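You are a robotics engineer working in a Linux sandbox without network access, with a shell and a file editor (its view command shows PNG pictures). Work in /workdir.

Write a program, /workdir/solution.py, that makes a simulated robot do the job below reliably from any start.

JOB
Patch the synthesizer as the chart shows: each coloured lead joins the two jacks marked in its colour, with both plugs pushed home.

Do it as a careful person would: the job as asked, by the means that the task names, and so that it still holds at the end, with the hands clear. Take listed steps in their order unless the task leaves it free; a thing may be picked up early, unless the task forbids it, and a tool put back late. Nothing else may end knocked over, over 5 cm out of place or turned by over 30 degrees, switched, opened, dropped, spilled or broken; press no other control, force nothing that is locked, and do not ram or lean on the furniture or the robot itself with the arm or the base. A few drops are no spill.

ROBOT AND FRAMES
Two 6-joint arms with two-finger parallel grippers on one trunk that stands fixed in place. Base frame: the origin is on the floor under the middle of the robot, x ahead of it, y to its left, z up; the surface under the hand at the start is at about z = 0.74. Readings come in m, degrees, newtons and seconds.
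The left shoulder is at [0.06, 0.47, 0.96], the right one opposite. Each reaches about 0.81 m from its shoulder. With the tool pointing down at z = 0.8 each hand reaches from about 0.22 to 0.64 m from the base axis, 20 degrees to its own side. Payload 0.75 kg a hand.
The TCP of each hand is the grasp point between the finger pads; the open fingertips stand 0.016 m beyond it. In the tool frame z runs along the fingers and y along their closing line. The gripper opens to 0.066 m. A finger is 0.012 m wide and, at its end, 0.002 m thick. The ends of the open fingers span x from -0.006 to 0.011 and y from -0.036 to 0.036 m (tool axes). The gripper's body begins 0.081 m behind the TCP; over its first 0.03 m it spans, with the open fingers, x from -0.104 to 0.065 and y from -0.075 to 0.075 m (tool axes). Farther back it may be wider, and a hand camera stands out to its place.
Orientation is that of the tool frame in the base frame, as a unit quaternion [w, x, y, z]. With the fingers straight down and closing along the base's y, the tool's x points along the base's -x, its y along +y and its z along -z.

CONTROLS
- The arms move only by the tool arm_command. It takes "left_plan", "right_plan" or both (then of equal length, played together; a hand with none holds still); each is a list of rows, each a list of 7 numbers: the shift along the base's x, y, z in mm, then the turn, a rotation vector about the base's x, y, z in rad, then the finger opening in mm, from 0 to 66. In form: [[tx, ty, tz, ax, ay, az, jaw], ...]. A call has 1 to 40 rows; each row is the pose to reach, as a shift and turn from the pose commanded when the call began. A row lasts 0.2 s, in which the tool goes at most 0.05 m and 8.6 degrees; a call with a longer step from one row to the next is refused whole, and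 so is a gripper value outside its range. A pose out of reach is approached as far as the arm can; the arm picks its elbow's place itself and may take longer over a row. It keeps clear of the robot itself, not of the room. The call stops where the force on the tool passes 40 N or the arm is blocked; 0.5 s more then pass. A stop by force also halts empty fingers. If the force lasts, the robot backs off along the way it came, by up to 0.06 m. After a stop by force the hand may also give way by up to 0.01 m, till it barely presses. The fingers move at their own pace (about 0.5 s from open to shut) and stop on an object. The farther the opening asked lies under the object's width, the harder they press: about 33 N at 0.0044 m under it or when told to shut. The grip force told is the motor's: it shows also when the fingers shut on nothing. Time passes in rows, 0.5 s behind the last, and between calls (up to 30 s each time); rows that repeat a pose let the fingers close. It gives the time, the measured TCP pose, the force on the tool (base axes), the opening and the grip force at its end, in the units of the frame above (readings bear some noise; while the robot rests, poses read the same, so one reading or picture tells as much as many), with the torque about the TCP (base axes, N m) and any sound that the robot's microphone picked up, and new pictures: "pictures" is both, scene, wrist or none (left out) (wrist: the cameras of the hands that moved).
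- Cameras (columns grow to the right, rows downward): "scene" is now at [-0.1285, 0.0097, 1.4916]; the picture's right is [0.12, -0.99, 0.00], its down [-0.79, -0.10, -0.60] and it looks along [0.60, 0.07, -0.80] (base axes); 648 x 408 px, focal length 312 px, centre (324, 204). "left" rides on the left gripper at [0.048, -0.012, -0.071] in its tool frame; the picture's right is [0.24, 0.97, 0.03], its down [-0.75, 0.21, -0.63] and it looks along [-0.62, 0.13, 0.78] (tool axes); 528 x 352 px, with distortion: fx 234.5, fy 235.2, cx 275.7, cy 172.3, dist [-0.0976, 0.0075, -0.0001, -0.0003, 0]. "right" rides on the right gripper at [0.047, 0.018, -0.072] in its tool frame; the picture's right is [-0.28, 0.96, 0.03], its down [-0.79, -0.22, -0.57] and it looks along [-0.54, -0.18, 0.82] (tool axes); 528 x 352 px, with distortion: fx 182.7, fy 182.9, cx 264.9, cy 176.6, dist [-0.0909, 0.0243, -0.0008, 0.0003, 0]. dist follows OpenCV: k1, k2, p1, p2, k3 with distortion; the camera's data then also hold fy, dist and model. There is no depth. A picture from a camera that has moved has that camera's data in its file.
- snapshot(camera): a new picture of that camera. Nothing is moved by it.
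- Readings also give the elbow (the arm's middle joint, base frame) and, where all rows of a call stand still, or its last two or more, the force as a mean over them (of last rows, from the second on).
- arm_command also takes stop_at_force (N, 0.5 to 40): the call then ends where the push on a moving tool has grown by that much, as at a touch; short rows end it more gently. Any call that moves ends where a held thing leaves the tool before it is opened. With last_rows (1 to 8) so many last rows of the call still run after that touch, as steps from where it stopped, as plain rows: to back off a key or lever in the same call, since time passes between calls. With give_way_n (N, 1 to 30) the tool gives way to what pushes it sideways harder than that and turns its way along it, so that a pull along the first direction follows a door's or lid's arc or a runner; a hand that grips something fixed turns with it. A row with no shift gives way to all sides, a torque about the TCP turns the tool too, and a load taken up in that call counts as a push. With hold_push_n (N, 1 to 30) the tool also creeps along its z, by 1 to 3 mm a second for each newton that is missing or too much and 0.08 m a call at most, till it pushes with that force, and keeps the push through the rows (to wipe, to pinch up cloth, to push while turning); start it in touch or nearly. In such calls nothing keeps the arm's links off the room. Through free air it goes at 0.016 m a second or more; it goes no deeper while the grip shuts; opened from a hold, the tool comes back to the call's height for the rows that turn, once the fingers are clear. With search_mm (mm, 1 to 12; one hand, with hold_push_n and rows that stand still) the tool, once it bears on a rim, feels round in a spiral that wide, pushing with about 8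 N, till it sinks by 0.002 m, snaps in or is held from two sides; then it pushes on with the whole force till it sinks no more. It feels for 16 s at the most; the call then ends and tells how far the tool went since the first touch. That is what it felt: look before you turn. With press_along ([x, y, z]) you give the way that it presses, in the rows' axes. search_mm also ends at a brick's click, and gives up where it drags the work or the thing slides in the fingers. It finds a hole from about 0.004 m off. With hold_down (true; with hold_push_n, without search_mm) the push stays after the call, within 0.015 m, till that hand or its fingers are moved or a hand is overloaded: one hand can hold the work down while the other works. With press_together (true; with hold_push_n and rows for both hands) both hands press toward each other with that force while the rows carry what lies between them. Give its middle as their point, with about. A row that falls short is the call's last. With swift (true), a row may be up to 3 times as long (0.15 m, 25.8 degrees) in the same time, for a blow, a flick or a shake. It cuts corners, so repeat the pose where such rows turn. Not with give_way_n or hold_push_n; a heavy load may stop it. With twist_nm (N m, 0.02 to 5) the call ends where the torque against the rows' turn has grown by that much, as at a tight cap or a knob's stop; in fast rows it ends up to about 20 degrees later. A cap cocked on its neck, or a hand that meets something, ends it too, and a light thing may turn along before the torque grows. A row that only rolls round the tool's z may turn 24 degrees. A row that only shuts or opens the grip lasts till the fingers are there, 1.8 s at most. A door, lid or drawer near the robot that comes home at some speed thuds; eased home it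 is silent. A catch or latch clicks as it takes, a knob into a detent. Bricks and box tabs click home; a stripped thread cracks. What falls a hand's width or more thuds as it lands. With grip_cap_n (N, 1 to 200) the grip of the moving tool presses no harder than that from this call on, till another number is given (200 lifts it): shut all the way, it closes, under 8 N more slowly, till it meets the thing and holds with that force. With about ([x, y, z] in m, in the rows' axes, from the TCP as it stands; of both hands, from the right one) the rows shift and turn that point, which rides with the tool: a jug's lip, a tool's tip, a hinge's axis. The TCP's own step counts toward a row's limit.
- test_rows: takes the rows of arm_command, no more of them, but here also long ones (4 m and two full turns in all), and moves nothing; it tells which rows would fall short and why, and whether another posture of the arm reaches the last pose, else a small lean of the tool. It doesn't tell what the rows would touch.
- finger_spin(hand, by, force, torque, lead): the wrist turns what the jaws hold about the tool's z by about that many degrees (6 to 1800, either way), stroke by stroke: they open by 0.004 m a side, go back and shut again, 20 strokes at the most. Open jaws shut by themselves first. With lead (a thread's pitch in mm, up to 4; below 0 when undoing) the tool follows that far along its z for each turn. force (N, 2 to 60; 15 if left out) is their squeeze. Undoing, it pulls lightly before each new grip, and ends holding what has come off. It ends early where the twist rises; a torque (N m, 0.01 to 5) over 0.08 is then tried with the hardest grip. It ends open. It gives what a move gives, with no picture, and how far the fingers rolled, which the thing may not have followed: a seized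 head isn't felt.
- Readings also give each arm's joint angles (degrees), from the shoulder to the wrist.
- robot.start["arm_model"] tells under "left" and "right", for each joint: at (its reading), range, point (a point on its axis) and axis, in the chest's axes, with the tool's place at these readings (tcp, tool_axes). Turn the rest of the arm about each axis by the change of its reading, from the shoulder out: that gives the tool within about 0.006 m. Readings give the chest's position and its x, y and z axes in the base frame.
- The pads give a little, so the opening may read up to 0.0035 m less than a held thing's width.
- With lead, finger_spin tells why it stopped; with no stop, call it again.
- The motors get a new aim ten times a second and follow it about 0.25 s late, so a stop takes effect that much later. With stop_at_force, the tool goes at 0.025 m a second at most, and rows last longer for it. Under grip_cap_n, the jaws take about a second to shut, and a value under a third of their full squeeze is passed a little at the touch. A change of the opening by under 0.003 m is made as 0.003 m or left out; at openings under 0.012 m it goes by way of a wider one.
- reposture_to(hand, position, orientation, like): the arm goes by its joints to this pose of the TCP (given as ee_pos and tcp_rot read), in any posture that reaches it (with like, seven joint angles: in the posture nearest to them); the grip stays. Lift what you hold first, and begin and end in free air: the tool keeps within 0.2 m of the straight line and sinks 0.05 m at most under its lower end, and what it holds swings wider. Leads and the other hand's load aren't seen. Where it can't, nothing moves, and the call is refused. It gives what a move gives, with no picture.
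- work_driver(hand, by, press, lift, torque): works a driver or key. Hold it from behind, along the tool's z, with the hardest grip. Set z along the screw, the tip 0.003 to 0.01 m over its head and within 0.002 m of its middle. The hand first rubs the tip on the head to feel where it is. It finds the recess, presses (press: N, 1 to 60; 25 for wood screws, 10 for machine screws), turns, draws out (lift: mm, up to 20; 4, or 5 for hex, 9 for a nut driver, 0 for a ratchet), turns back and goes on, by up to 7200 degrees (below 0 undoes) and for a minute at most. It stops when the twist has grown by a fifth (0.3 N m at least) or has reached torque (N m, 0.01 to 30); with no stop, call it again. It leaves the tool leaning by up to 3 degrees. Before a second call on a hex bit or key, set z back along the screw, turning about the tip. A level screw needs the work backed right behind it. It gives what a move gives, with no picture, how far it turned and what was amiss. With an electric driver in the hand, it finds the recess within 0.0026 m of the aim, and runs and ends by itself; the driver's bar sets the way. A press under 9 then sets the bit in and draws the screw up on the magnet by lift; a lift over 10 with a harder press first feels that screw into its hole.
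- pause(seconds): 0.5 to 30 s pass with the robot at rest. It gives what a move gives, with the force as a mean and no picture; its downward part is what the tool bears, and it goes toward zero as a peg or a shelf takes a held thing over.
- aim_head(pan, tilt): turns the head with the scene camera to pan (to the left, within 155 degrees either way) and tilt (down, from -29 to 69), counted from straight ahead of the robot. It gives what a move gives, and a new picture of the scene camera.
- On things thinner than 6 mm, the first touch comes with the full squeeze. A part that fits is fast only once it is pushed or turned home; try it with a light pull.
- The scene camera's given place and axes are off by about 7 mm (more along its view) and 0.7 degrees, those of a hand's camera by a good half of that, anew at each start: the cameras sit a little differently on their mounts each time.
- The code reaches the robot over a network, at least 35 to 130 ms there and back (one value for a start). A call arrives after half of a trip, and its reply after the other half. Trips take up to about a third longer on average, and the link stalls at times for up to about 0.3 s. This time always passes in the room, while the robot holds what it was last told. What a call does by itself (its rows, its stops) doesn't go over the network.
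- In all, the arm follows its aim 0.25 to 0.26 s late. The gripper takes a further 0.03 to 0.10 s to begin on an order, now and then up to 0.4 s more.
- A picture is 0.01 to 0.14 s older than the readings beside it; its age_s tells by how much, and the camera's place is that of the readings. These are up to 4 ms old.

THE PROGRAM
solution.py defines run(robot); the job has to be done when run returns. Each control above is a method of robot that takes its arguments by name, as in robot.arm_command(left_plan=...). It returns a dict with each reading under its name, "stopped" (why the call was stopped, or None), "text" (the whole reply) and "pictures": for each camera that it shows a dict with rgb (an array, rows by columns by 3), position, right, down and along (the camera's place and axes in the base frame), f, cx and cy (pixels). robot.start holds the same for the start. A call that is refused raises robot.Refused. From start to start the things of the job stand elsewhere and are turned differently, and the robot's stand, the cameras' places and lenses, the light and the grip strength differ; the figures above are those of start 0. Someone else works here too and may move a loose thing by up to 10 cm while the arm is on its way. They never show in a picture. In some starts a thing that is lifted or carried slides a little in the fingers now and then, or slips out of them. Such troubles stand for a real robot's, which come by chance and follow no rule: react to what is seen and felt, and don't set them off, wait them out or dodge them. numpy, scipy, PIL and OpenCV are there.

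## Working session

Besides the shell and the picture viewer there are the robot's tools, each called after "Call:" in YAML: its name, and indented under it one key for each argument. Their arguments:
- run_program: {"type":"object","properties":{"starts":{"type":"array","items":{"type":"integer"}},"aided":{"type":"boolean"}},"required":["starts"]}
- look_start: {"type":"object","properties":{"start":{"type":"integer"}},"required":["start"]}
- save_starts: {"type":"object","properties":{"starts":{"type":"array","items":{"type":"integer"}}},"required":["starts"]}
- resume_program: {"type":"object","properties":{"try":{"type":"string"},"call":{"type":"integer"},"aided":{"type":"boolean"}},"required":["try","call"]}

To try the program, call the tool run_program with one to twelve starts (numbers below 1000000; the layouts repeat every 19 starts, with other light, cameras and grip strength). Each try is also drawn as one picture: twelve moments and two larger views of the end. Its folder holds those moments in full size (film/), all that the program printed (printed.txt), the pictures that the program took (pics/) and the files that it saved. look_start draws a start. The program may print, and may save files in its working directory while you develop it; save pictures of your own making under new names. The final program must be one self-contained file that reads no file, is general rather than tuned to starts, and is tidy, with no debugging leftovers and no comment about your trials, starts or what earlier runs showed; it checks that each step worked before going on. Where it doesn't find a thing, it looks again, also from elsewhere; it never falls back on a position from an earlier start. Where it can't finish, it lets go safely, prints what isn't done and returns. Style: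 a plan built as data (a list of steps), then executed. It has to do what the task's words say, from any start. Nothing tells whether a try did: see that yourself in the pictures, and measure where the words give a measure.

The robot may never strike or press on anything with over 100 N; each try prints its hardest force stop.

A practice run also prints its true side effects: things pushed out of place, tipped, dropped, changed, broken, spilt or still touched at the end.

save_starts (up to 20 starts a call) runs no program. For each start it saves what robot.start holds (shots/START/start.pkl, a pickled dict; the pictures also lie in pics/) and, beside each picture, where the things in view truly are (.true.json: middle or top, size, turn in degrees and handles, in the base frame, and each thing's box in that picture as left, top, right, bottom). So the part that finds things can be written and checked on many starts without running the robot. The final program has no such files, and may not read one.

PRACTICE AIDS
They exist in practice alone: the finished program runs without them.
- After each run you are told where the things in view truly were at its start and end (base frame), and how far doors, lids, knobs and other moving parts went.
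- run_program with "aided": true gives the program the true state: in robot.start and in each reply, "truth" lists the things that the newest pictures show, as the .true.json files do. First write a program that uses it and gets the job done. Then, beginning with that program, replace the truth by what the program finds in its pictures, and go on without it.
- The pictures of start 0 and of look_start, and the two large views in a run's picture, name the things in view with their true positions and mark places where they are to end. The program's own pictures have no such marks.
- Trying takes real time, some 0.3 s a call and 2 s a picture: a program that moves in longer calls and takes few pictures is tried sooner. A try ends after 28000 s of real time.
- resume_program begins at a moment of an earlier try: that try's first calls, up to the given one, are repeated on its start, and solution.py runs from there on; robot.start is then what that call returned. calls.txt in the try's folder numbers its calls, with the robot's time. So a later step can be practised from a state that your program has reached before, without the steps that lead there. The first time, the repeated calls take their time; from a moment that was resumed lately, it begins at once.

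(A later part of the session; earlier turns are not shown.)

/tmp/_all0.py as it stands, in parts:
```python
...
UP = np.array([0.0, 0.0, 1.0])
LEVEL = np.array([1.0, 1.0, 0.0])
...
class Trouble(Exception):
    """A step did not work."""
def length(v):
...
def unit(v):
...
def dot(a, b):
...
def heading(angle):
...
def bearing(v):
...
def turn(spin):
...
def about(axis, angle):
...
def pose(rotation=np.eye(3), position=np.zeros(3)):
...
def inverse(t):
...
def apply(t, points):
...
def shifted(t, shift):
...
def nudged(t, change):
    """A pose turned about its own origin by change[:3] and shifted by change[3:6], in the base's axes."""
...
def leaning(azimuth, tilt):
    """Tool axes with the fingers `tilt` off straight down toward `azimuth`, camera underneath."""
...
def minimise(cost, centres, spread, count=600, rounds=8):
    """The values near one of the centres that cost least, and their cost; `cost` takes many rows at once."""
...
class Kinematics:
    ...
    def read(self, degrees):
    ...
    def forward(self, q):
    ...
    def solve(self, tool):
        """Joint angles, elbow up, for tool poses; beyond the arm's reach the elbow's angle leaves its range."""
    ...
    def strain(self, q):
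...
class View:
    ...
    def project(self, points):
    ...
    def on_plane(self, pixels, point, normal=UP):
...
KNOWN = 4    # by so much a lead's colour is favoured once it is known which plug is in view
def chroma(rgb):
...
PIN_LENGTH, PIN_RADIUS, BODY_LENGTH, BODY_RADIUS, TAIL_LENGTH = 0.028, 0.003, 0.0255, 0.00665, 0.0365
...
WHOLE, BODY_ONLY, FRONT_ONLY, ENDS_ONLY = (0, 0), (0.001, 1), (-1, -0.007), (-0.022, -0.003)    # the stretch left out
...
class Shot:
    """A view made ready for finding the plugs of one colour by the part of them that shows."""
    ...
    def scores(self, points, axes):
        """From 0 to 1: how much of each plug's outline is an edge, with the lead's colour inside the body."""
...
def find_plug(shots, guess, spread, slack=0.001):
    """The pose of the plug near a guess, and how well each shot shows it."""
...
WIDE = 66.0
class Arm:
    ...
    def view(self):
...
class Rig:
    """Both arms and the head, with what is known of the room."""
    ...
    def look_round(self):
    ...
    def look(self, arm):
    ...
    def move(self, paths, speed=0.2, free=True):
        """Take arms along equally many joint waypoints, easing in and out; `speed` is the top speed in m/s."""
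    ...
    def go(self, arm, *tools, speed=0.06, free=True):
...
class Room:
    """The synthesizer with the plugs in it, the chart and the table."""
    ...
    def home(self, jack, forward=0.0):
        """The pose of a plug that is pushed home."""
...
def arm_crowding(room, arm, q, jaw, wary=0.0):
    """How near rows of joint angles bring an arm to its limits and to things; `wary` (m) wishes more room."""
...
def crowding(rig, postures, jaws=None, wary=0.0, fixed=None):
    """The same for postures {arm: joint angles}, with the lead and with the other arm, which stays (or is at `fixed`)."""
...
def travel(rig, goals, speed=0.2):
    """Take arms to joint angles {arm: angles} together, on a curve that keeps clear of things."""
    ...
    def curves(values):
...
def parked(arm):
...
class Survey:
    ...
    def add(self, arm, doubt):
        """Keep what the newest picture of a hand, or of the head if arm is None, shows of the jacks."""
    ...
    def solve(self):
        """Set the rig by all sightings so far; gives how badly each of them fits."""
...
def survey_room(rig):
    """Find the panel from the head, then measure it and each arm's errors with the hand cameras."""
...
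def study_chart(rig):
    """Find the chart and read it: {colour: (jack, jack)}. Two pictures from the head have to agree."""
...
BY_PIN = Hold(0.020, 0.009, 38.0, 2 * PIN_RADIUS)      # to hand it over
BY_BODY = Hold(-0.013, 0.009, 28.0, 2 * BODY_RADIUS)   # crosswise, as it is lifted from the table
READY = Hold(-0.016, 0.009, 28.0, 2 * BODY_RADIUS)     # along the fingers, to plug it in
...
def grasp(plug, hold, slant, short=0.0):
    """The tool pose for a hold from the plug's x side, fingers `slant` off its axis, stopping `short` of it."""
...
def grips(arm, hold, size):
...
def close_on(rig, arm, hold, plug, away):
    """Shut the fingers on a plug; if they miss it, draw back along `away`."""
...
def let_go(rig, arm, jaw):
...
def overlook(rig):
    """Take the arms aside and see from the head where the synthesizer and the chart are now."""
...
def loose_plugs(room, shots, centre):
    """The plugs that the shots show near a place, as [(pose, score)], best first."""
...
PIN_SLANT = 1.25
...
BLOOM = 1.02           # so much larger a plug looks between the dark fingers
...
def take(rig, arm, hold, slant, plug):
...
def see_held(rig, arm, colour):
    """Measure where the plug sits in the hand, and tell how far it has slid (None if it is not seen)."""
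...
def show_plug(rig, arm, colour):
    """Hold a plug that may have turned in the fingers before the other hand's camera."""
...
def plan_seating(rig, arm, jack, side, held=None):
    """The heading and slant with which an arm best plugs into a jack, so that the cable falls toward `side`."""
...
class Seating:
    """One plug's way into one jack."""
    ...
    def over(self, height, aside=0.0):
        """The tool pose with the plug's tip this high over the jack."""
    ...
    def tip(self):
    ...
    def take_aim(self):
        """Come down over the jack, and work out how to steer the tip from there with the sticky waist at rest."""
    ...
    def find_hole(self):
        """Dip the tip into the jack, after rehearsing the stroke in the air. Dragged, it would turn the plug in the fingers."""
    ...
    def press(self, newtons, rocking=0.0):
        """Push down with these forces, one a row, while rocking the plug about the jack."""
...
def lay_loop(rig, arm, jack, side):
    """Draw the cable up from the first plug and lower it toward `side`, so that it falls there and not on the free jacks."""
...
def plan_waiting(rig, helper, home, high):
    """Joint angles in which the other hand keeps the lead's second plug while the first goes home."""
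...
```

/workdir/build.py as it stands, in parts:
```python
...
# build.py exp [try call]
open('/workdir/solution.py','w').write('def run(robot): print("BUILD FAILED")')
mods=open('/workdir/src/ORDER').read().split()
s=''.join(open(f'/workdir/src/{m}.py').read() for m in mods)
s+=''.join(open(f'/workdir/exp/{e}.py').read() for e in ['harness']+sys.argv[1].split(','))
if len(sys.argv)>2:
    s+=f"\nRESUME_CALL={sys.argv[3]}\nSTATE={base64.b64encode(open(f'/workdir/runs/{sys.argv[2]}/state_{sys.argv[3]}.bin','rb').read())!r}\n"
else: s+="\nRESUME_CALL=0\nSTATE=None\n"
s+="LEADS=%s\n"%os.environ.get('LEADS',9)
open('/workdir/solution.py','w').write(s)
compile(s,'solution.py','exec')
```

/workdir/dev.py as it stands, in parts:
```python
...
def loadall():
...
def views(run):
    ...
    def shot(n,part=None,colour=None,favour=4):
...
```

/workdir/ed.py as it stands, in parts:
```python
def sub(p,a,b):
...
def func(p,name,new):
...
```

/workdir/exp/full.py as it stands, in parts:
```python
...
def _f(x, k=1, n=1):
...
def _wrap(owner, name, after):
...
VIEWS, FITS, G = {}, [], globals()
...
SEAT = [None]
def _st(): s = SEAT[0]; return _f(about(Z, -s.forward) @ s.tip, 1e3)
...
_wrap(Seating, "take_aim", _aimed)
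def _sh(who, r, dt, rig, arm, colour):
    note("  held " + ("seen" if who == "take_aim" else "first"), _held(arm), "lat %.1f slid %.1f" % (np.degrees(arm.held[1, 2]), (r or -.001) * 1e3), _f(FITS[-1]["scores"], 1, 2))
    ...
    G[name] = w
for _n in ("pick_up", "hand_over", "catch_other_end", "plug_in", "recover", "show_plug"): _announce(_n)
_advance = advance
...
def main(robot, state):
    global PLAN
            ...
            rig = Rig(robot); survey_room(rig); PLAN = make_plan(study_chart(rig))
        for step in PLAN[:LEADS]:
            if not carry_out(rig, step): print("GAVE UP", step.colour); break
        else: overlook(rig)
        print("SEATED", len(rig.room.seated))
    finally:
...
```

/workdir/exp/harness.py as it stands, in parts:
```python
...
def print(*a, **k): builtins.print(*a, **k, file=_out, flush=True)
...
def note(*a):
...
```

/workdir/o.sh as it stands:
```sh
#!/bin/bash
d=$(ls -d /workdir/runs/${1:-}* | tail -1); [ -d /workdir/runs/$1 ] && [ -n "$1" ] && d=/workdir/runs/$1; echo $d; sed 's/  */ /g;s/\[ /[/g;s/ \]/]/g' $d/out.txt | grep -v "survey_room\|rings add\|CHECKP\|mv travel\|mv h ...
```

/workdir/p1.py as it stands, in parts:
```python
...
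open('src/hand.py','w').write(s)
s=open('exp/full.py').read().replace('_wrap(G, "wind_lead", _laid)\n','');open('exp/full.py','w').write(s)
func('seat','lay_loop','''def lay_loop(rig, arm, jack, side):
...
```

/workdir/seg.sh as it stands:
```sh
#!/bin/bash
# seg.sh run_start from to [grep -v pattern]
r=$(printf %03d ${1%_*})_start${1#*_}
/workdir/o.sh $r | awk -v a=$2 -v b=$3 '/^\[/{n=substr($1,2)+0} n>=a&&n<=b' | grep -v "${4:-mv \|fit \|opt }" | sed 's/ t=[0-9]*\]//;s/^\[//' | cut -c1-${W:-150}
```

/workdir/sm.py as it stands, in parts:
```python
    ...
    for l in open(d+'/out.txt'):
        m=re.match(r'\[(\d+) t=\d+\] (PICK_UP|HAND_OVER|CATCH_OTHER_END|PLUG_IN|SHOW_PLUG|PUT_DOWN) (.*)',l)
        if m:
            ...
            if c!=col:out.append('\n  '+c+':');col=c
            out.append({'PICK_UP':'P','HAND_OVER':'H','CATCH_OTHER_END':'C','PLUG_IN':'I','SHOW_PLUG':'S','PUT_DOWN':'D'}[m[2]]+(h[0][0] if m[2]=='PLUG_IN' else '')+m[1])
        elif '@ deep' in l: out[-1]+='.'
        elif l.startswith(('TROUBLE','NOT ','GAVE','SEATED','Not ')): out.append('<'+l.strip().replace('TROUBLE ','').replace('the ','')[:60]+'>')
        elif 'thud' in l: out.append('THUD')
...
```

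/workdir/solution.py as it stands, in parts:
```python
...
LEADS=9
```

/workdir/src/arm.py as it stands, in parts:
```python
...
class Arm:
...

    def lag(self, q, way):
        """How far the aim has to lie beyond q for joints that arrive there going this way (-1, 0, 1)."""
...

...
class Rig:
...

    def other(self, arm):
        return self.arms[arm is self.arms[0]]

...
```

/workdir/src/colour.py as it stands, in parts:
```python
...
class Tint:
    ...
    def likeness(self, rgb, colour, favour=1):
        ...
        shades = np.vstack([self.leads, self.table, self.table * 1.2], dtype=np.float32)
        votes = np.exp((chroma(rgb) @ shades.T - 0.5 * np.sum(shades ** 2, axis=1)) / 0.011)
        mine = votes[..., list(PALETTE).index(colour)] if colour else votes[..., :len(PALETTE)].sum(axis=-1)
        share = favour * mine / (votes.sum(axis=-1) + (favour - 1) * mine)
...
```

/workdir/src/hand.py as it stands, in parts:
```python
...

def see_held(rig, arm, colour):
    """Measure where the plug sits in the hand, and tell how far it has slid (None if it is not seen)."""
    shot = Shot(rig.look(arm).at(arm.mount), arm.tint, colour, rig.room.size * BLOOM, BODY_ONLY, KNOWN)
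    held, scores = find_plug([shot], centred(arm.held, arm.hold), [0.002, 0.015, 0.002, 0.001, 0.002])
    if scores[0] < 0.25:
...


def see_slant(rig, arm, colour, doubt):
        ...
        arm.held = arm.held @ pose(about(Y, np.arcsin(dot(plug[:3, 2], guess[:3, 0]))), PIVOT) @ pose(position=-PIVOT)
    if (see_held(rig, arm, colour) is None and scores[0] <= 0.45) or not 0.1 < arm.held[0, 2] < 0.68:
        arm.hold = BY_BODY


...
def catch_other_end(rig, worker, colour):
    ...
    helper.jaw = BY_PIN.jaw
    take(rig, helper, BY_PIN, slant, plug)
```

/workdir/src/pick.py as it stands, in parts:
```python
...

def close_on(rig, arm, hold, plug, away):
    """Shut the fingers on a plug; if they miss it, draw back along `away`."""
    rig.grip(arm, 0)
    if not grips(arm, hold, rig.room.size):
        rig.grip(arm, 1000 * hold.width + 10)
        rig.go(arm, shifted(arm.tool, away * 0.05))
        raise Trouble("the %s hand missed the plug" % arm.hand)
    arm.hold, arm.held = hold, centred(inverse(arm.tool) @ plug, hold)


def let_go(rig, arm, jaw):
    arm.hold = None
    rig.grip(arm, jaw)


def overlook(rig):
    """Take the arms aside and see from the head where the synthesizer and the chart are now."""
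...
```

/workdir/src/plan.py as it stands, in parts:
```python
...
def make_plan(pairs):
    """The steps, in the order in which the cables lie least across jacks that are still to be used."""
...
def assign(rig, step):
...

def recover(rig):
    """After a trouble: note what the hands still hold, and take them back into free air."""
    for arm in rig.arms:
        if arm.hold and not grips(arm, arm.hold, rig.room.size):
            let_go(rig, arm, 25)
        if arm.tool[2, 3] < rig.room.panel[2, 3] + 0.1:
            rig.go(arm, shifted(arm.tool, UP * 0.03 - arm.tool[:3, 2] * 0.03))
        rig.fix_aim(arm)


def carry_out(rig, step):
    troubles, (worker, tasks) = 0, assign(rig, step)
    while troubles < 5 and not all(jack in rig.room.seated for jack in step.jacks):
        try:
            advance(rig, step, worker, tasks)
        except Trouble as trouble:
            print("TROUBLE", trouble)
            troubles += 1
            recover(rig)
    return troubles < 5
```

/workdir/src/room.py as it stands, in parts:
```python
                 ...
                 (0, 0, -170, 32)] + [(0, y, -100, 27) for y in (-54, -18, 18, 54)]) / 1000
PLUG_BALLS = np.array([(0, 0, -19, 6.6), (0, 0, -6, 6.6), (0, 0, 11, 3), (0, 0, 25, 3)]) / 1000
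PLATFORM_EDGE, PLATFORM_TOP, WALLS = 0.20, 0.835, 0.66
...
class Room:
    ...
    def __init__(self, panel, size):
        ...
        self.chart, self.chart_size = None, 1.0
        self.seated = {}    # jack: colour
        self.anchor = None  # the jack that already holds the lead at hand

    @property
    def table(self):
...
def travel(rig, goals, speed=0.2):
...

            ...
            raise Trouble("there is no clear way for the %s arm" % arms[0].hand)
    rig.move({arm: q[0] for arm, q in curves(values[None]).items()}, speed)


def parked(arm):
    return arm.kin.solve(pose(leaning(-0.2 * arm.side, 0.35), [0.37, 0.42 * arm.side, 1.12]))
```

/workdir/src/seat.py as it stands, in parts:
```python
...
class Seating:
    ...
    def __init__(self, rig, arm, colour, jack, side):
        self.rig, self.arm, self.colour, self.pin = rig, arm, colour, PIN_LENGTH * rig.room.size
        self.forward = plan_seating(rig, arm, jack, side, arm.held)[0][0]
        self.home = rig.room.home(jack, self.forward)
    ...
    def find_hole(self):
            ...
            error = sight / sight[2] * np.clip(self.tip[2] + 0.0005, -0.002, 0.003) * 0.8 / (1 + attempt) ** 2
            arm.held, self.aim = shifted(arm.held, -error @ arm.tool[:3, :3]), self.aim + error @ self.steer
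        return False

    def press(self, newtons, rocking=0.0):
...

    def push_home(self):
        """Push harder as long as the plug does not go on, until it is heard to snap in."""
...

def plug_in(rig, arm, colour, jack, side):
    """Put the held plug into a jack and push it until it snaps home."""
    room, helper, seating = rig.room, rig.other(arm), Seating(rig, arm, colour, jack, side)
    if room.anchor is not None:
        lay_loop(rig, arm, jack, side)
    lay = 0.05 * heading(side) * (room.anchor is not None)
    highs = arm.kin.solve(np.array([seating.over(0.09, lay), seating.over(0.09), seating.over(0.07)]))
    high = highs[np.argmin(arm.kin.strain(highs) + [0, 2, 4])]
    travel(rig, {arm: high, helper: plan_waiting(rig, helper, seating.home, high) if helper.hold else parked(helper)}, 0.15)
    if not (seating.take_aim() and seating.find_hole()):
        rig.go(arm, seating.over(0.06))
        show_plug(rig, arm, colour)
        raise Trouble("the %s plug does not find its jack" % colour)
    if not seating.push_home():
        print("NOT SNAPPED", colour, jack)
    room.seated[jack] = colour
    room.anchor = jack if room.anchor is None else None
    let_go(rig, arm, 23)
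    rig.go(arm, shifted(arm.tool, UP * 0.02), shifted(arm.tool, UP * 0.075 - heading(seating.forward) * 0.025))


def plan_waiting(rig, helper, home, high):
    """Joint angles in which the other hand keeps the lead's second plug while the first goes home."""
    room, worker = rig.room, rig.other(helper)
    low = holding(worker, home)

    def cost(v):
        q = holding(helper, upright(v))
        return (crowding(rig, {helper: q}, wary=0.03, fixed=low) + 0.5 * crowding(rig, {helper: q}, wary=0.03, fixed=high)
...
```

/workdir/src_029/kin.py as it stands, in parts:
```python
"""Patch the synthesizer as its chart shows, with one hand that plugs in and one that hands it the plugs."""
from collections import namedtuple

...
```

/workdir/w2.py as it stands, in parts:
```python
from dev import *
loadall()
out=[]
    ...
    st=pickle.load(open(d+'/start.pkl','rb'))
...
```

```bash
cd /workdir && python - <<'E'
from ed import *
sub('colour','''        votes = np.exp((chroma(rgb) @ shades.T - 0.5 * np.sum(shades ** 2, axis=1)) / 0.011)
''','''        softness = float(np.clip(0.11 * dot(self.table, self.table), 0.002, 0.011)) if colour == "white" else 0.011
        votes = np.exp(np.minimum((chroma(rgb) @ shades.T - 0.5 * dot(shades, shades)) / softness, 70))
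''')
E
cat > w3.py <<'E'
from dev import *
loadall()
import glob
for d in sorted(glob.glob('runs/0[23][0-9]_start*')):
    if not os.path.exists(d+'/views.pkl'): continue
    r='%d_%s'%(int(d[5:8]),d.split('start')[1])
    if int(d[5:8])<27: continue
    try: shot,V,F,rig=views(r)
    except Exception as e: continue
    ns=[n for n in V if V[n]['who']=='view_spot' and V[n]['colour']=='white'][:4]
    for a,b in zip(ns[::2],ns[1::2]):
        ss=[shot(n,None,'white',1) for n in (a,b)]
        c=ss[0].view.on_plane(ss[0].view.project(V[a]['tool'][:3,3]+V[a]['tool'][:3,2]*.115),UP*rig.room.table)
        print(r,a,ss[0].tint.table,[(p[:3,3].round(3),round(s,2)) for p,s in loose_plugs(rig.room,ss,c)])
E
timeout 550 python w3.py
```

```text
29_0 976 [0.2244 0.1582] [(array([0.511, 0.339, 0.744]), 0.82), (array([0.476, 0.343, 0.745]), 0.79)]
29_2 950 [0.1704 0.2023] [(array([0.386, 0.219, 0.859]), 0.52), (array([0.384, 0.078, 0.792]), 0.52), (array([0.431, 0.063, 0.796]), 0.5), (array([0.4  , 0.158, 0.82 ]), 0.47)]
29_2 954 [0.1704 0.2023] [(array([0.46 , 0.397, 0.758]), 0.9), (array([0.432, 0.411, 0.758]), 0.89)]
29_5 884 [0.2026 0.2411] [(array([0.374, 0.278, 0.74 ]), 0.72), (array([0.465, 0.241, 0.74 ]), 0.67)]
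29_8 949 [0.2115 0.1947] [(array([0.475, 0.33 , 0.738]), 0.71), (array([0.444, 0.359, 0.738]), 0.7)]
30_4 980 [0.1578 0.0745] [(array([0.486, 0.298, 0.744]), 0.7), (array([0.503, 0.31 , 0.743]), 0.68)]
30_4 984 [0.167  0.0616] []
```

Call:
save_starts:
  starts: [100,101,102,103,104,105,106,107,108,109,110,111,112,113,114,115,116,117,118,119]

```text
shots/100: start.pkl, pics/000_scene.true.json, pics/000_right.true.json, pics/000_left.true.json
shots/101: start.pkl, pics/000_scene.true.json, pics/000_right.true.json, pics/000_left.true.json
shots/102: start.pkl, pics/000_scene.true.json, pics/000_right.true.json, pics/000_left.true.json
shots/103: start.pkl, pics/000_scene.true.json, pics/000_right.true.json, pics/000_left.true.json
shots/104: start.pkl, pics/000_scene.true.json, pics/000_right.true.json, pics/000_left.true.json
shots/105: start.pkl, pics/000_scene.true.json, pics/000_right.true.json, pics/000_left.true.json
shots/106: start.pkl, pics/000_scene.true.json, pics/000_right.true.json, pics/000_left.true.json
shots/107: start.pkl, pics/000_scene.true.json, pics/000_right.true.json, pics/000_left.true.json
shots/108: start.pkl, pics/000_scene.true.json, pics/000_right.true.json, pics/000_left.true.json
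shots/109: start.pkl, pics/000_scene.true.json, pics/000_right.true.json, pics/000_left.true.json
shots/110: start.pkl, pics/000_scene.true.json, pics/000_right.true.json, pics/000_left.true.json
shots/111: start.pkl, pics/000_scene.true.json, pics/000_right.true.json, pics/000_left.true.json
shots/112: start.pkl, pics/000_scene.true.json, pics/000_right.true.json, pics/000_left.true.json
shots/113: start.pkl, pics/000_scene.true.json, pics/000_right.true.json, pics/000_left.true.json
shots/114: start.pkl, pics/000_scene.true.json, pics/000_right.true.json, pics/000_left.true.json
shots/115: start.pkl, pics/000_scene.true.json, pics/000_right.true.json, pics/000_left.true.json
shots/116: start.pkl, pics/000_scene.true.json, pics/000_right.true.json, pics/000_left.true.json
shots/117: start.pkl, pics/000_scene.true.json, pics/000_right.true.json, pics/000_left.true.json
shots/118: start.pkl, pics/000_scene.true.json, pics/000_right.true.json, pics/000_left.true.json
shots/119: start.pkl, pics/000_scene.true.json, pics/000_right.true.json, pics/000_left.true.json
```

```bash
cd /workdir && timeout 550 python w2.py | head -8; python vw.py 3 0.9 30_4:806-830 ; ./seg.sh 30_4 800 850
```

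```text
0.192 shots/111 [0.1139 0.1547] [array([135., 136., 106.], dtype=float32)]
0.206 shots/110 [0.171  0.1144] [array([173., 150., 117.], dtype=float32)]
0.213 shots/16 [0.2022 0.0671] [array([158., 121., 108.], dtype=float32)]
0.215 shots/112 [0.1956 0.0882] [array([168., 132., 103.], dtype=float32)]
0.218 shots/4 [0.2041 0.0752] [array([153., 120., 102.], dtype=float32)]
0.221 shots/105 [0.1741 0.136 ] [array([128., 110.,  86.], dtype=float32)]
0.226 shots/113 [0.1618 0.1581] [array([120., 108.,  82.], dtype=float32)]
0.23 shots/104 [0.1922 0.1267] [array([134. , 121. ,  96.5], dtype=float32)]
801 grip r 0 13.3 F -4 -6 -0
801 closed held 7.9 0.0 23.4 phi 27.7
802 grip l 16.0 16.4 F -3 3 1
806 held first held 7.7 0.2 24.2 phi 29.0 lat -0.1 slid 0.1 0.56
806 slant held 7.7 0.2 24.2 phi 29.0 1.01
806 PLUG_IN right teal 11
811 held seen held 7.6 0.1 24.6 phi 29.0 lat -0.1 slid 0.1 0.59
813 rings see_jacks 1
815 rings see_jacks 2
815 aim held 7.6 0.1 24.6 phi 29.0 fix 0.5 0.5 0.1 tip 1.3 0.9 10.0
816 @ dry -2.1 -1.4 0.5 F 5 7 2
817 @ dry -0.4 0.0 8.0 F -5 -7 2
818 @ dry 1.7 1.4 9.6 F 1 2 3
819 @ dry -0.2 0.3 4.7 F 4 5 2
820 @ dip 0.6 0.1 1.7 F 2 3 3
821 @ press 6.0 () SNAP -1.2 0.1 -0.7 lean -0.1 0.0 F 2 5 4
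822 @ deep -2.4 -0.4 -10.9 9.0
822 @ press 9.0 () SNAP -2.4 -0.4 -10.9 lean -0.6 -0.4 F -6 -10 4
823 @ press 14.0 (0.0,) -0.8 0.0 -17.7 lean -0.2 0.2 F 6 11 13
824 @ press 14.0 (0.0,) -0.1 -0.0 -20.5 lean -0.1 0.3 F 3 2 20
825 @ press 14.0 (0.0,) -0.1 -0.2 -21.4 lean -0.1 0.2 F -5 -9 20
826 @ press 18.0 (np.float64(0.0),) 0.3 -0.0 -25.7 lean 0.0 0.2 F 6 7 24
827 @ press 18.0 (np.float64(0.0),) 0.7 0.3 -26.5 lean 0.1 0.3 F 0 -4 26
828 @ press 22.0 (np.float64(0.0),) 0.9 0.0 -27.8 lean 0.1 0.4 F -8 -13 27
829 @ press 23.197240383368246 (np.float64(0.0),) 1.5 0.0 -29.1 lean 0.4 0.3 F 2 -1 31
830 @ press 24.252935576182807 (np.float64(0.0),) 1.3 -0.0 -29.2 lean 0.1 0.1 F -9 -15 29
831 @ press 22.30179421097978 (np.float64(0.015),) 1.4 0.2 -29.4 lean 0.5 0.6 F -5 -10 25
832 @ press 26.30179421097978 (np.float64(0.03),) 1.8 0.3 -30.5 lean 0.2 0.4 F -8 -15 30
833 @ press 24.00806300540811 (np.float64(0.03),) 1.6 0.3 -31.1 lean 0.2 0.3 F -5 -12 27
834 @ press 26.326250392294337 (0.03,) 2.1 0.5 -31.8 lean 0.3 0.7 F -6 -13 29
835 @ press 26.395700757187836 (0.03,) 2.6 0.4 -32.5 lean 0.5 0.5 F -6 -11 29
836 @ press 26.88681312210938 (0.03,) 2.6 0.7 -33.2 lean 0.5 0.8 F -5 -11 29
837 @ press 0.0 () 2.3 0.6 -32.2 lean 0.4 0.3 F 6 6 -0
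NOT SNAPPED teal 11
838 grip r 23 23.0 F 3 3 -0
839 PICK_UP pink right
841 rings overlook 12
845 loose [('346 -229 744', 0.67), ('285 -241 743', 0.64)]
845 chosen 7.0 right 346 -229 744 entry 0 23.299999999999997
```

```bash
cd /workdir && cat exp/snag.py; cat pr.py; python pr.py 30_4 29_2 | cut -c1-220
```

```text
def peer(rig, arm, spot, eye):
    def tools(v):
        return pose(turn(v[..., 3:6]) @ arm.tool[:3, :3], v[..., :3])
    def cost(v):
        cam = tools(v) @ arm.mount
        want = unit(cam[:, :3, 2] * 1 + tools(v)[:, :3, 0] * 0.55)
        return crowding(rig, {arm: arm.kin.solve(tools(v))}, wary=0.02) + (length(cam[:, :3, 3] - eye) / 0.03) ** 2 + (length(unit(spot - cam[:, :3, 3]) - want) / 0.1) ** 2
    arm.jaw = WIDE
    travel(rig, {arm: arm.kin.solve(tools(minimise(cost, [*eye, 0, 0, 0], [.05, .05, .05, .7, .7, .7], 1000, 14)[0]))})
    rig.look(arm)
def main(robot, state):
    global PLAN
    rig, PLAN = state
    try:
        l, r = rig.arms
        rig.look(l); rig.look_round()
        spot = apply(l.tool, [0, 0, -0.07])
        for a, h in ((-2.3, 0.02), (-1.6, 0.02), (-1.0, 0.02), (-1.5, 0.12)):
            peer(rig, r, spot, spot + heading(a) * 0.22 + UP * h)
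    finally:
        pickle.dump((VIEWS, FITS), open("views.pkl", "wb"))
import sys,glob,re
# pr.py RUN start : depth/force series of each push
for a in sys.argv[1:]:
    r,s=a.split('_');out=[]
    for l in open('/workdir/runs/%03d_start%s/out.txt'%(int(r),s)):
        m=re.match(r'\[(\d+) t=\d+\] PLUG_IN (\w)\w+ (\w\w\w)\w* (\d+)',l)
        if m: out.append('\n%s %s %s%s:'%(a,m[2],m[3],m[4]))
        m=re.search(r'@ press ([\d.]+) \((.*)\) (SNAP)? ?\S+ \S+ (\S+) lean .* F \S+ \S+ (\S+)',l)
        if m and (m[2] or m[1]=='0.0'): out.append('%.0f/%s%s'%(-float(m[4]),m[5],'*' if m[3] else ''))
    print(' '.join(out))

30_4 l red0: 18/12 23/16 28/15 31/17* 32/2* 
30_4 l red2: 19/13 24/14 28/14 32/15* 32/1* 
30_4 l ora8: 24/14 31/16* 31/-0* 
30_4 l ora3: 19/14 19/19 20/25 33/15* 34/-0* 
30_4 l yel1: 17/13 19/17 26/19 28/21 30/25* 31/2* 
30_4 l yel10: 18/14 23/15 29/13 32/20* 32/2* 
30_4 r gre4: 17/15 20/18 20/16 23/19 25/19 30/22 32/26* 32/0* 
30_4 r gre18: 18/11 29/12 32/11* 32/2* 
30_4 r blu12: 19/13 25/16 30/14* 30/3* 
30_4 r blu19: 20/16 20/24 21/25 31/22 35/25* 35/3* 
30_4 r pur5: 20/12 30/11* 30/-0* 
30_4 r pur20: 19/13 28/15 32/18* 32/-0* 
30_4 r tea13: 18/11 21/17 26/16 29/16 32/18* 32/1* 
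30_4 r tea11: 18/13 20/20 21/20 26/24 26/26 28/27 29/31 29/29 29/25 30/30 31/27 32/29 32/29 33/29 32/-0 
30_4 r pin6: 26/11 31/19* 31/3* 
30_4 r pin21: 19/15 28/11 29/21 29/22 30/26 36/24 37/30 37/32 38/30 38/28 38/29 37/8

29_2 l red0: 18/13 21/18 24/17 26/17 30/16 32/18* 32/2* 
29_2 l red2: 19/12 25/14 31/12* 31/0* 
29_2 l ora8: 19/11 26/10 31/11* 31/0* 
29_2 l ora3: 17/9 20/18 24/16 28/16 31/18* 31/0* 
29_2 l yel1: 16/13 19/18 23/16 28/16 30/17 31/20* 31/2* 
29_2 l yel10: 19/15 25/14 30/14 32/23* 32/-3* 
29_2 l gre18: 17/7 22/14 28/14 31/17* 31/1* 
29_2 l gre4: 19/9 23/12 31/13* 31/-2* 
29_2 l blu19: 19/13 21/19 26/17 32/18* 32/0* 
29_2 l blu12: 18/9 21/12 29/9 32/19* 32/-6* 
29_2 l pur20: 18/11 19/13 26/17 28/20 30/26 31/32 31/30 32/27 35/29 36/30 36/32 36/32 36/30 35/-0 
29_2 l pur5: 19/14 25/15 31/16* 31/2* 
29_2 l tea11: 22/16 28/17 32/19* 32/4* 
29_2 l tea13: 19/9 23/12 32/11* 32/-1* 
29_2 l pin21: 20/17 20/16 26/18 32/18* 32/0* 
29_2 l pin6: 18/11 22/15 27/15 32/17* 32/2*
```

```bash
cd /workdir && python pr.py 29_0 29_5 29_8 30_12 | cut -c1-200; cat runs/029_start0/printed.txt | tail -30 | cut -c1-250; ls runs/029_start0 | grep -v state_
```

```text
29_0 l red0: 18/13 26/14 29/19* 28/4* 
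29_0 l red2: 17/10 19/19 20/22 27/19 30/19* 29/1* 
29_0 l ora8: 18/13 25/15 29/17* 28/-1* 
29_0 l ora3: 18/11 26/11 27/19 28/21 29/26 29/28 32/25* 31/3* 
29_0 l yel1: 18/15 21/18 24/17 26/19 28/20* 28/0* 
29_0 l yel10: 20/20 26/15 30/19* 29/8* 
29_0 l gre18: 18/11 21/16 26/16 30/18* 29/1* 
29_0 l gre4: 15/10 19/19 19/18 29/18* 28/-6* 
29_0 l blu19: 19/17 25/16 29/17* 28/0* 
29_0 l blu12: 18/14 19/16 24/16 30/20* 29/0* 
29_0 l pur20: 18/12 18/17 24/20 27/18* 27/2* 
29_0 l pur5: 16/14 19/17 19/20 23/18 25/20 29/22* 28/2* 
29_0 l tea11: 15/12 20/16 23/19 26/17 27/20 28/24 29/26 32/28* 30/1* 
29_0 l tea13: 18/12 19/15 30/17* 29/-0* 
29_0 r pin6: 17/13 22/18 27/16 28/17* 28/2* 
29_0 r pin21: 20/14 21/13 29/19* 29/2* 
29_0 r whi7: 18/16 25/16 27/22* 27/5* 
29_0 r whi22: 18/16 26/14 28/21* 28/1*

29_5 l red0: 16/11 19/20 20/23 24/22 32/18 36/25* 36/-1* 
29_5 l red2: 17/9 18/18 26/17 28/24* 28/1* 
29_5 l ora8: 16/10 18/20 25/17 28/22* 28/0* 
29_5 l ora3: 16/10 23/16 27/16* 27/2* 
29_5 l yel1: 18/14 25/15 28/20* 28/4* 
29_5 l yel10: 18/13 28/15* 28/5* 
29_5 r gre4: 23/13 27/19* 27/2* 
29_5 r gre18: 17/12 26/13 29/19* 29/-0* 
29_5 r blu12: 19/15 28/12* 28/-0* 
29_5 r blu19: 27/13* 28/4* 
29_5 r pur5: 16/11 25/15 28/21* 28/0* 
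29_5 r pur20: 18/13 25/13 28/18* 28/2* 
29_5 r tea13: 18/11 28/14* 28/5* 
29_5 r tea11: 23/17 28/17* 28/4* 
29_5 r pin6: 17/14 28/11* 28/4* 
29_5 r pin21: 17/15 25/15 28/20* 28/2*

29_8 l red0: 18/15 24/15 27/18* 27/2* 
29_8 l red2: 16/13 18/19 20/19 22/19 25/20 27/20* 27/-8* 
29_8 l ora8: 14/12 18/15 24/12 28/18* 27/0* 
29_8 l ora3: 23/12 27/18* 27/-3* 
29_8 l yel1: 17/20 18/21 19/25 24/23 28/27* 27/6* 
29_8 l yel10: 16/13 22/15 27/17* 26/4* 
29_8 l gre18: 21/15 27/13* 27/1* 
29_8 l gre4: 18/10 19/11 22/12 27/18* 27/-1* 
29_8 l blu19: 16/15 21/16 26/18* 25/3* 
29_8 l blu12: 18/19 22/18 23/20 27/21* 26/-1* 
29_8 l pur20: 17/11 25/11 27/19* 27/0* 
29_8 l pur5: 20/12 28/17* 27/-0* 
29_8 l tea11: 18/20 18/22 23/21 27/23* 27/-1* 
29_8 l tea13: 16/14 18/18 19/20 22/20 26/19* 27/0* 
29_8 r pin6: 17/13 23/15 27/17* 27/5* 
29_8 r pin21: 18/15 22/18 27/15* 27/-4*

30_12 l red0: 17/12 23/14 29/15 32/18* 32/-0* 
30_12 l red2: 20/15 27/16 28/20 31/22 34/22 37/24 37/28 37/22 37/26 38/32 37/29 38/30 37/-0
calls.txt
film
film.png
log.pkl
out.txt
pics
printed.txt
solution.py
views.pkl
```

```bash
cd /workdir && python - <<'E'
from ed import *
sub('kin','from collections import namedtuple','from collections import Counter, namedtuple')
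# ---- room
sub('room','''        self.seated = {}    # jack: colour
        self.anchor = None  # the jack that already holds the lead at hand

''','''        self.lead = None                              # the colour at hand
        self.seated, self.loose = {}, set()           # jack: colour, and those of them whose plugs did not snap home
        self.tries, self.fouled = Counter(), set()    # failures by jack, and jacks at which a cable may be in the way

    @property
    def anchor(self):
        """The jack that holds one end of the lead at hand, while its other end is still out."""
        jacks = [jack for jack, colour in self.seated.items() if colour == self.lead]
        return jacks[0] if len(jacks) == 1 else None

''')
sub('room','''    rig.move({arm: q[0] for arm, q in curves(values[None]).items()}, speed)
''','''    rig.move({arm: q[0] for arm, q in curves(values[None]).items()}, speed)
    rig.check_holds()


def nearby(rig, arm, tool, play):
    """Joint angles for a tool pose, or for one about `play` (m) from it that is easier to reach."""
    spread = np.repeat([12 * play, play], 3)

    def cost(v):
        q = arm.kin.solve(nudged(tool, v))
        return arm_crowding(rig.room, arm, q, arm.jaw) + 4 * length(v / spread) ** 2 + length(q - arm.q) ** 2

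    return arm.kin.solve(nudged(tool, minimise(cost, np.zeros(6), spread, 200, 6)[0]))


def shed_cable(rig, arm):
    """Tip a hand about the place where a cable pulls on it, so that the cable slides off."""
    tool = arm.tool
    force, moment = (np.array(rig.reply[arm.hand + name]) @ tool[:3, :3] for name in ("_force", "_moment"))
    outward = unit(np.cross(UP, moment - np.cross(CROSSBAR, force)))
    hook = apply(tool, CROSSBAR + 0.06 * outward)

    def postures(v):
        return arm.kin.solve(pose(turn(v[..., :3]), hook + v[..., 3:] - UP * 0.01) @ shifted(tool, -hook))

    def cost(v):
        return (crowding(rig, {arm: postures(v)}, wary=0.01) + arm.kin.strain(postures(v / 2)) + (length(v[:, 3:]) / 0.01) ** 2
                + 40 * (1 + (turn(v[:, :3]) @ tool[:3, :3] @ outward)[:, 2]) ** 2 + length(postures(v) - arm.q) ** 2)

    values = minimise(cost, np.zeros(6), [0.5, 0.5, 0.2, 0.01, 0.01, 0.01])[0]
    rig.move({arm: postures(np.outer([0, 0.25, 0.5, 0.75, 1], values))}, 0.08, free=False)


def withdraw(rig, arm, steps):
    """Raise a hand step by step, feeling whether a cable has hooked on it."""
    free = 0
    for _ in range(4 * steps):
        goal = nearby(rig, arm, shifted(arm.tool, 0.028 * unit(UP - arm.tool[:3, 2] * LEVEL * 0.8)), 0.003)
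        rig.move({arm: [goal]}, 0.08, free=False)
        free += 1
        if (arm.kin.forward(goal) - arm.tool)[2, 3] > 0.008 and rig.reply[arm.hand + "_force"][2] < -6:
            shed_cable(rig, arm)
            free = 0
        elif free == steps:
            return
    raise Trouble("a cable holds the %s hand back" % arm.hand)
''')
sub('room','PLUG_BALLS =','CROSSBAR = -0.115 * UP\nPLUG_BALLS =')
# ---- arm
sub('arm','''    def other(self, arm):''','''    def check_holds(self):
        for arm in self.arms:
            if arm.hold and not arm.grips(arm.hold):
                raise Trouble("the %s hand has lost its plug" % arm.hand)

    def other(self, arm):''')
sub('arm','''    def lag(self, q, way):''','''    def grips(self, hold):
        """Whether the shut fingers stand as far apart as they do in this hold."""
        return -0.0048 < self.opening - hold.width < 0.0025

    def lag(self, q, way):''')
func('pick','grips','')
sub('pick','if not grips(arm, hold, rig.room.size):','if not arm.grips(hold):')
sub('pick','''    close_on(rig, arm, hold, plug, away)
    rig.go(arm, shifted(arm.tool, away * 0.045))
''','''    close_on(rig, arm, hold, plug, away)
    rig.go(arm, shifted(arm.tool, away * 0.045))
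    if rig.room.anchor is None:    # straight up, the lead slips out from under its neighbours and does not drag them
        rig.move({arm: [nearby(rig, arm, shifted(arm.tool, UP * height), 0.05) for height in (0.12, 0.24, 0.35)]}, 0.15)


def put_down(rig, arm):
    """Lay the held plug on the table beside the synthesizer, or on the panel if its lead is plugged in there."""
    room = rig.room
    spot = apply(room.panel, [0.03, 0.3 * arm.side, -0.03]) if room.anchor is None else room.jacks[room.anchor] + [-0.07, 0, 0.06]
    tool = pose(leaning(bearing(spot - arm.kin.shoulder), 0.4), spot)
    for height in (0.35, 0.17, 0.0) if room.anchor is None else (0.0,):
        travel(rig, {arm: nearby(rig, arm, shifted(tool, UP * height), 0.04), rig.other(arm): parked(rig.other(arm))}, 0.15)
    let_go(rig, arm, WIDE)
    withdraw(rig, arm, 3)
''')
# ---- hand
sub('hand','''    if (see_held(rig, arm, colour) is None and scores[0] <= 0.45) or not 0.1 < arm.held[0, 2] < 0.68:
        arm.hold = BY_BODY''','''    seen = see_held(rig, arm, colour, 0.002 + 0.01 * doubt) is not None or scores[0] > 0.45
    station = apply(inverse(arm.held), UP * READY.depth)[2]
    if not (seen and 0.1 < arm.held[0, 2] < 0.68 and abs(station - READY.station) < 0.007):
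        arm.hold = BY_BODY''')
sub('hand','def see_held(rig, arm, colour):','def see_held(rig, arm, colour, doubt=0.002):')
sub('hand','[0.002, 0.015, 0.002, 0.001, 0.002])','[0.002, 0.015, doubt, 0.001, doubt])')
sub('hand','see_held(rig, arm, colour, 0.002 + 0.01 * doubt)','see_held(rig, arm, colour, 0.0012 + 0.01 * doubt)')
sub('hand','    take(rig, helper, BY_PIN, slant, plug)','    take(rig, helper, BY_PIN, slant, shifted(plug, plug[:3, 0] * 0.0015))')
# ---- seat
sub('seat','''        self.rig, self.arm, self.colour, self.pin = rig, arm, colour, PIN_LENGTH * rig.room.size
''','''        self.rig, self.arm, self.colour, self.jack, self.pin = rig, arm, colour, jack, PIN_LENGTH * rig.room.size
''')
func('seat','push_home','''
    def push_home(self, extra):
        """Push harder while the plug does not go on, until it is heard to snap in. Over the last stretch, where a
        cable may be caught under its body, push only by `extra` (N) harder."""
        self.rig.snapped, force, most, stalls = False, 14.0, np.inf, 0
        for _ in range(16):
            before = self.tip[2]
            self.press([force] * (10 if stalls else 2), 0.015 * min(stalls, 2))
            gone, left = before - self.tip[2], self.tip[2] + self.pin
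            if self.rig.snapped or stalls > (3 if force < most else 0) or left < -0.008 or length(self.tip[:2]) > 0.007:
                break
            most = min(most, force + extra) if left < 0.006 else most
            if gone < 0.002:
                spare = 32 - max(force + 2, length(np.array(self.rig.reply[self.arm.hand + "_force"])))
                stalls += (spare < 5 or force == most) and gone < 0.0007
                force = min(force + min(4, spare), most)
        self.press(np.linspace(force, 0, 5)[1:])
        return self.rig.snapped

    def see_standing(self):
        """The pose, by the arm's own idea, of the plug that stands in the jack between the open fingers."""
        shot = Shot(self.rig.look(self.arm), self.arm.tint, self.colour, self.rig.room.size * BLOOM, BODY_ONLY, KNOWN)
        return find_plug([shot], inverse(self.fix) @ shifted(self.home, UP * 0.003), [0.003, 0.003, 0.0007, 0.001, 0.006])[0]

    def pull_out(self):
        """Take the plug anew where it stands and rock it out of the jack; the fingers may slip off on the way."""
        rig, arm, slant = self.rig, self.arm, np.arcsin(self.arm.held[0, 2])
        for _ in range(3):
            plug = self.see_standing()
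            tool = grasp(shifted(plug, -UP * 0.003), READY, slant)
            rig.go(arm, tool, free=False)
            close_on(rig, arm, READY, plug, UP)
            self.entry = shifted(arm.tool, -UP * self.tip[2])
            for force in (10, 14, 18, 22, 26):
                if self.tip[2] < -0.008 and arm.grips(READY):
                    self.press([-force] * 8, 0.02)
            if arm.grips(READY):
                rig.go(arm, self.over(0.02), free=False)
            if arm.grips(READY):
                return True
            let_go(rig, arm, 23)
            rig.go(arm, shifted(tool, UP * 0.01), free=False)
        return False

    def brush(self, reach):
        """Push cables away from the jack with the plug's tip, in strokes to all sides."""
        self.rig.room.fouled.discard(self.jack)
        for way in heading(self.forward + np.arange(5) * 0.8 * np.pi):
            self.rig.go(self.arm, self.over(0.014), self.over(0.002), speed=0.04)
            self.rig.go(self.arm, self.over(0.0015, way * reach), speed=0.02, free=False)
            self.rig.go(self.arm, self.over(0.014, way * reach))
        return self.take_aim()

    def balk(self):
        self.rig.room.tries[self.jack] += 1
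        self.rig.room.fouled.add(self.jack)
''')
sub('seat','''self.aim + error @ self.steer
        return False''','''self.aim + error @ self.steer
        self.balk()
        return False''')
func('seat','plug_in','''
def plug_in(rig, arm, colour, jack, side):
    """Put the held plug into a jack and push it until it snaps home. Each new try lays the cable otherwise."""
    room, helper, tries = rig.room, rig.other(arm), rig.room.tries[jack]
    side += 0.6 * arm.side * np.sin(2.1 * tries)
    seating = Seating(rig, arm, colour, jack, side)
    if room.anchor is not None:
        lay_loop(rig, arm, jack, side)
    lay = 0.05 * heading(side) * (room.anchor is not None)
    highs = arm.kin.solve(np.array([seating.over(0.09, lay), seating.over(0.09), seating.over(0.07)]))
    high = highs[np.argmin(arm.kin.strain(highs) + [0, 2, 4])]
    travel(rig, {arm: high, helper: plan_waiting(rig, helper, seating.home, high) if helper.hold else parked(helper)}, 0.15)
    if not (seating.take_aim() and (jack not in room.fouled or seating.brush(0.011 + 0.002 * min(tries, 4))) and seating.find_hole()):
        rig.go(arm, seating.over(0.06))
        show_plug(rig, arm, colour)
        raise Trouble("the %s plug does not find its jack" % colour)
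    snapped = seating.push_home(4 + 2 * tries ** 2)
    let_go(rig, arm, 23)
    if not snapped and tries < 4 and seating.pull_out():
        seating.balk()
        rig.go(arm, seating.over(0.06))
        raise Trouble("the %s plug does not go home" % colour)
    room.seated[jack] = colour
    if not snapped:
        room.loose.add(jack)
    rig.go(arm, shifted(arm.tool, UP * 0.02))
    withdraw(rig, arm, 4 if room.anchor is None else 2)
''')
# ---- plan
func('plan','advance','''
def advance(rig, step, worker, tasks, failures):
    """The next action that a step needs, going by what the hands hold, and its arguments."""
    helper, tasks = rig.other(worker), [(jack, side) for jack, side in tasks if jack not in rig.room.seated]
    if worker.hold is READY and len(tasks) == 2 and not helper.hold and failures[catch_other_end] < 4:
        return catch_other_end, worker, step.colour
    if worker.hold is READY:
        return plug_in, worker, step.colour, *tasks[0]
    if worker.hold and helper.hold:
        return let_go, worker, WIDE
    if helper.hold:
        return hand_over, helper, step.colour, READY, plan_seating(rig, worker, *tasks[0])[0][1]
    if worker.hold:
        return hand_over, worker, step.colour, BY_PIN, PIN_SLANT
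    return pick_up, step.colour, worker


def attempt(action, *arguments):
    """Do an action, and tell whether it worked."""
    try:
        action(*arguments)
    except Trouble as trouble:
        print("Trouble:", trouble)
        return False
    return True
''')
func('plan','recover','''
def recover(rig):
    """After a trouble: note what the hands still hold, and take them back into free air."""
    for arm in rig.arms:
        if arm.hold and not arm.grips(arm.hold):
            attempt(let_go, rig, arm, 25)
        if arm.tool[2, 3] < rig.room.panel[2, 3] + 0.1 or not arm.aim_known:
            attempt(withdraw, rig, arm, 2)
        attempt(rig.fix_aim, arm)


def empty_hands(rig):
    if all(arm.hold for arm in rig.arms):
        attempt(let_go, rig, min(rig.arms, key=lambda arm: arm.tool[2, 3]), WIDE)
    for arm in rig.arms:
        if arm.hold and not attempt(put_down, rig, arm):
            attempt(let_go, rig, arm, WIDE)
            recover(rig)
''')
func('plan','carry_out','''
def carry_out(rig, step):
    """Work on a step until both its plugs are in, or too much has gone wrong."""
    rig.room.lead, failures, (worker, tasks) = step.colour, Counter(), assign(rig, step)
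    while sum(failures.values()) < 12 and failures[pick_up] < 4 and not all(jack in rig.room.seated for jack in step.jacks):
        action, *arguments = advance(rig, step, worker, tasks, failures)
        if not (attempt(action, rig, *arguments) and attempt(rig.check_holds)):
            failures[action] += 1
            recover(rig)
            if action is hand_over and failures[action] % 3 == 0:
                empty_hands(rig)
    empty_hands(rig)
''')
s=open('src/plan.py').read().rstrip('\n')+'''


def run(robot):
    rig, plan = Rig(robot), []
    try:
        survey_room(rig)
        plan = make_plan(study_chart(rig))
    except Trouble as trouble:
        print("Not done: no lead is patched, as", trouble)
    for step in plan + plan:    # the second round takes up what the first had to leave
        carry_out(rig, step)
    if plan and not attempt(travel, rig, {arm: parked(arm) for arm in rig.arms}):
        recover(rig)
    for step in plan:
        if any(jack not in rig.room.seated or jack in rig.room.loose for jack in step.jacks):
            print("Not done: the %s lead is not home in both its jacks" % step.colour)
'''
open('src/plan.py','w').write(s)
s=open('exp/full.py').read()
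s=s.replace('''        for step in PLAN[:LEADS]:
            if not carry_out(rig, step): print("GAVE UP", step.colour); break
        else: overlook(rig)
        print("SEATED", len(rig.room.seated))''','''        rig.room.__dict__ = {**Room(None, None).__dict__, **rig.room.__dict__}
        todo = [s for s in PLAN if not all(j in rig.room.seated for j in s.jacks)][:LEADS]
        for step in todo * (2 if LEADS > 8 else 1):
            carry_out(rig, step)
            if not all(j in rig.room.seated for j in step.jacks): print("GAVE UP", step.colour)
        overlook(rig)
        print("SEATED", len(rig.room.seated), rig.room.loose or "")''')
s=s.replace('def _sh(who, r, dt, rig, arm, colour):','def _sh(who, r, dt, rig, arm, colour, *a):')
s=s.replace('"recover", "show_plug"):','"recover", "show_plug", "put_down", "shed_cable"):')
s+='''
def _standing(who, r, dt, s): note("  @ standing", _f(about(Z, -s.forward) @ ((s.fix @ r)[:3, 3] - s.home[:3, 3]), 1e3), _f(FITS[-1]["scores"], 1, 2))
_wrap(Seating, "see_standing", _standing)
_wrap(G, "let_go", lambda who, r, dt, *a: who == "plug_in" and SEAT[0].see_standing())
_wrap(Seating, "push_home", lambda who, r, dt, s, *a: (s.see_standing(), r or print("NOT SNAPPED")))
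_wrap(Seating, "pull_out", lambda who, r, dt, s: note("  pulled", r))
_wrap(Rig, "move", lambda who, r, dt, rig, *a, **k: who == "brush" and (note("  @ brush", _st(), "F", _f(rig.reply[SEAT[0].arm.hand + "_force"], 1, 0)), rig.look(SEAT[0].arm)))
'''
open('exp/full.py','w').write(s)
s=open('sm.py').read().replace("'TROUBLE','NOT '","'TROUBLE','Trouble','NOT '").replace(".replace('TROUBLE ','')",".replace('TROUBLE ','').replace('Trouble: ','')").replace('SHOW_PLUG|PUT_DOWN','SHOW_PLUG|PUT_DOWN|SHED_CABLE').replace("'PUT_DOWN':'D'","'PUT_DOWN':'D','SHED_CABLE':'SHED'")
open('sm.py','w').write(s)
E
python sm.py 30 3 | cut -c1-200; python sm.py 30 0 | cut -c1-200;  python sm.py 30 12 | cut -c1-200; W=200 ./seg.sh 30_3 500 514 "fit \|opt "; ls runs/030_start3/state_* | tail -5
```

```text
start3 
  red: P74 H89 C101 Il120. H138 Il150. 
  orange: P174 H193 H203 C215 Il242. H263 Il275. 
  yellow: P294 H309 H319 C331 Il350. H368 Il380. 
  green: P399 H414 H424 C436 Il455. H476 Il488. 
  blue: P510 <a move was stopped: stopped in row 4 (left hand): force on t> P514 <a move was stopped: stopped in row 4 (left hand): force on t>
start0 
  red: P74 H89 C101 <right hand missed plug> C123 <right hand missed plug> C142 <right hand missed plug> C161 Il177. H198 Il210. 
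  orange: P232 H247 H257 C269 <right hand missed plug> C291 <right hand missed plug> C310 Il326. H345 Il357. 
  yellow: P380 H395 H405 C417 <right hand missed plug> C439 Il455. H478 <a move was stopped: stopped in row 10 (left hand): force on > H483 Il495. 
  green: P518 H535 H545 C557 <right hand missed plug> C579 <right hand missed plug> C598 <right hand missed plug> C617 <right hand missed plug> C636 <right hand missed plug> <GAVE UP green> <SEATED 6>
start12 
  red: P74 H89 C101 <right hand missed plug> C123 <right hand missed plug> C142 Il158. H180 Il192. <NOT SNAPPED red 2> 
  orange: P221 H236 H246 C258 <right hand missed plug> C280 <right hand missed plug> C299 <right hand missed plug> C318 <right hand missed plug> C337 <right hand missed plug> <GAVE UP orange> <SEATED 
500 @ dry 0.4 -0.6 7.8 F 1 -2 2
501 @ dry 0.1 -0.3 6.6 F 1 -1 3
502 @ dip 0.5 -0.5 1.1 F 1 -1 2
503 @ press 6.0 () SNAP -0.5 0.1 -1.7 lean -0.1 -0.3 F -2 0 3
504 @ deep -2.8 1.1 -11.0 9.0
504 @ press 9.0 () SNAP -2.8 1.1 -11.0 lean -0.8 -0.0 F -4 5 6
505 @ press 14.0 (0.0,) -2.6 1.4 -18.4 lean -0.5 0.2 F 4 -5 18
506 @ press 14.0 (0.0,) -1.0 1.1 -19.5 lean -0.2 -0.1 F -2 3 20
507 >> ['heard: snap']
507 @ press 18.0 (np.float64(0.0),) SNAP -1.2 1.2 -29.3 lean -0.4 0.0 F 2 -2 18
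508 @ press 0.0 () SNAP -0.8 0.3 -30.3 lean -0.1 -0.1 F 3 -2 -1
509 grip l 23 23.2 F -1 2 -0
510 mv plug_in l 500 3 878 e -5.8 1.1 -31.1 F 19 -24 -12 o 23.2
510 PICK_UP blue right
511 >> ['stopped in row 4 (left hand): the force on the tool passed its limit at 40 N (the readings are from after the stop); the commanded pose is now the measured one']
TROUBLE a move was stopped: stopped in row 4 (left hand): the force on the tool passed its limit at 40 N (the readings are from after the stop); the commanded pose is now the measured one
511 RECOVER
512 mv recover l 482 41 872 e -8.1 -5.7 -49.1 F 17 -22 -30 o 23.2
513 >> ['stopped (left hand): the force on the tool passed its limit at 40 N (the readings are from after the stop); the commanded pose is now the measured one']
514 PICK_UP blue right
runs/030_start3/state_488.bin
runs/030_start3/state_510.bin
runs/030_start3/state_514.bin
runs/030_start3/state_74.bin
runs/030_start3/state_89.bin
```

```bash
cd /workdir && cat > exp/shed.py <<'E'
def main(robot, state):
    global PLAN
    rig, PLAN = state
    rig.room.__dict__ = {**Room(None, None).__dict__, **rig.room.__dict__}
    try:
        l, r = rig.arms
        rig.look_round()
        rig.go(l, shifted(l.tool, -UP * 0.012), free=False)
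        _wrap(Rig, "move", lambda *a, **k: rig.look_round())
        withdraw(rig, l, 4)
        overlook(rig)
    finally:
        pickle.dump((VIEWS, FITS), open("views.pkl", "wb"))
E
python build.py full,shed 030_start3 510
```

```text
(no output)
```

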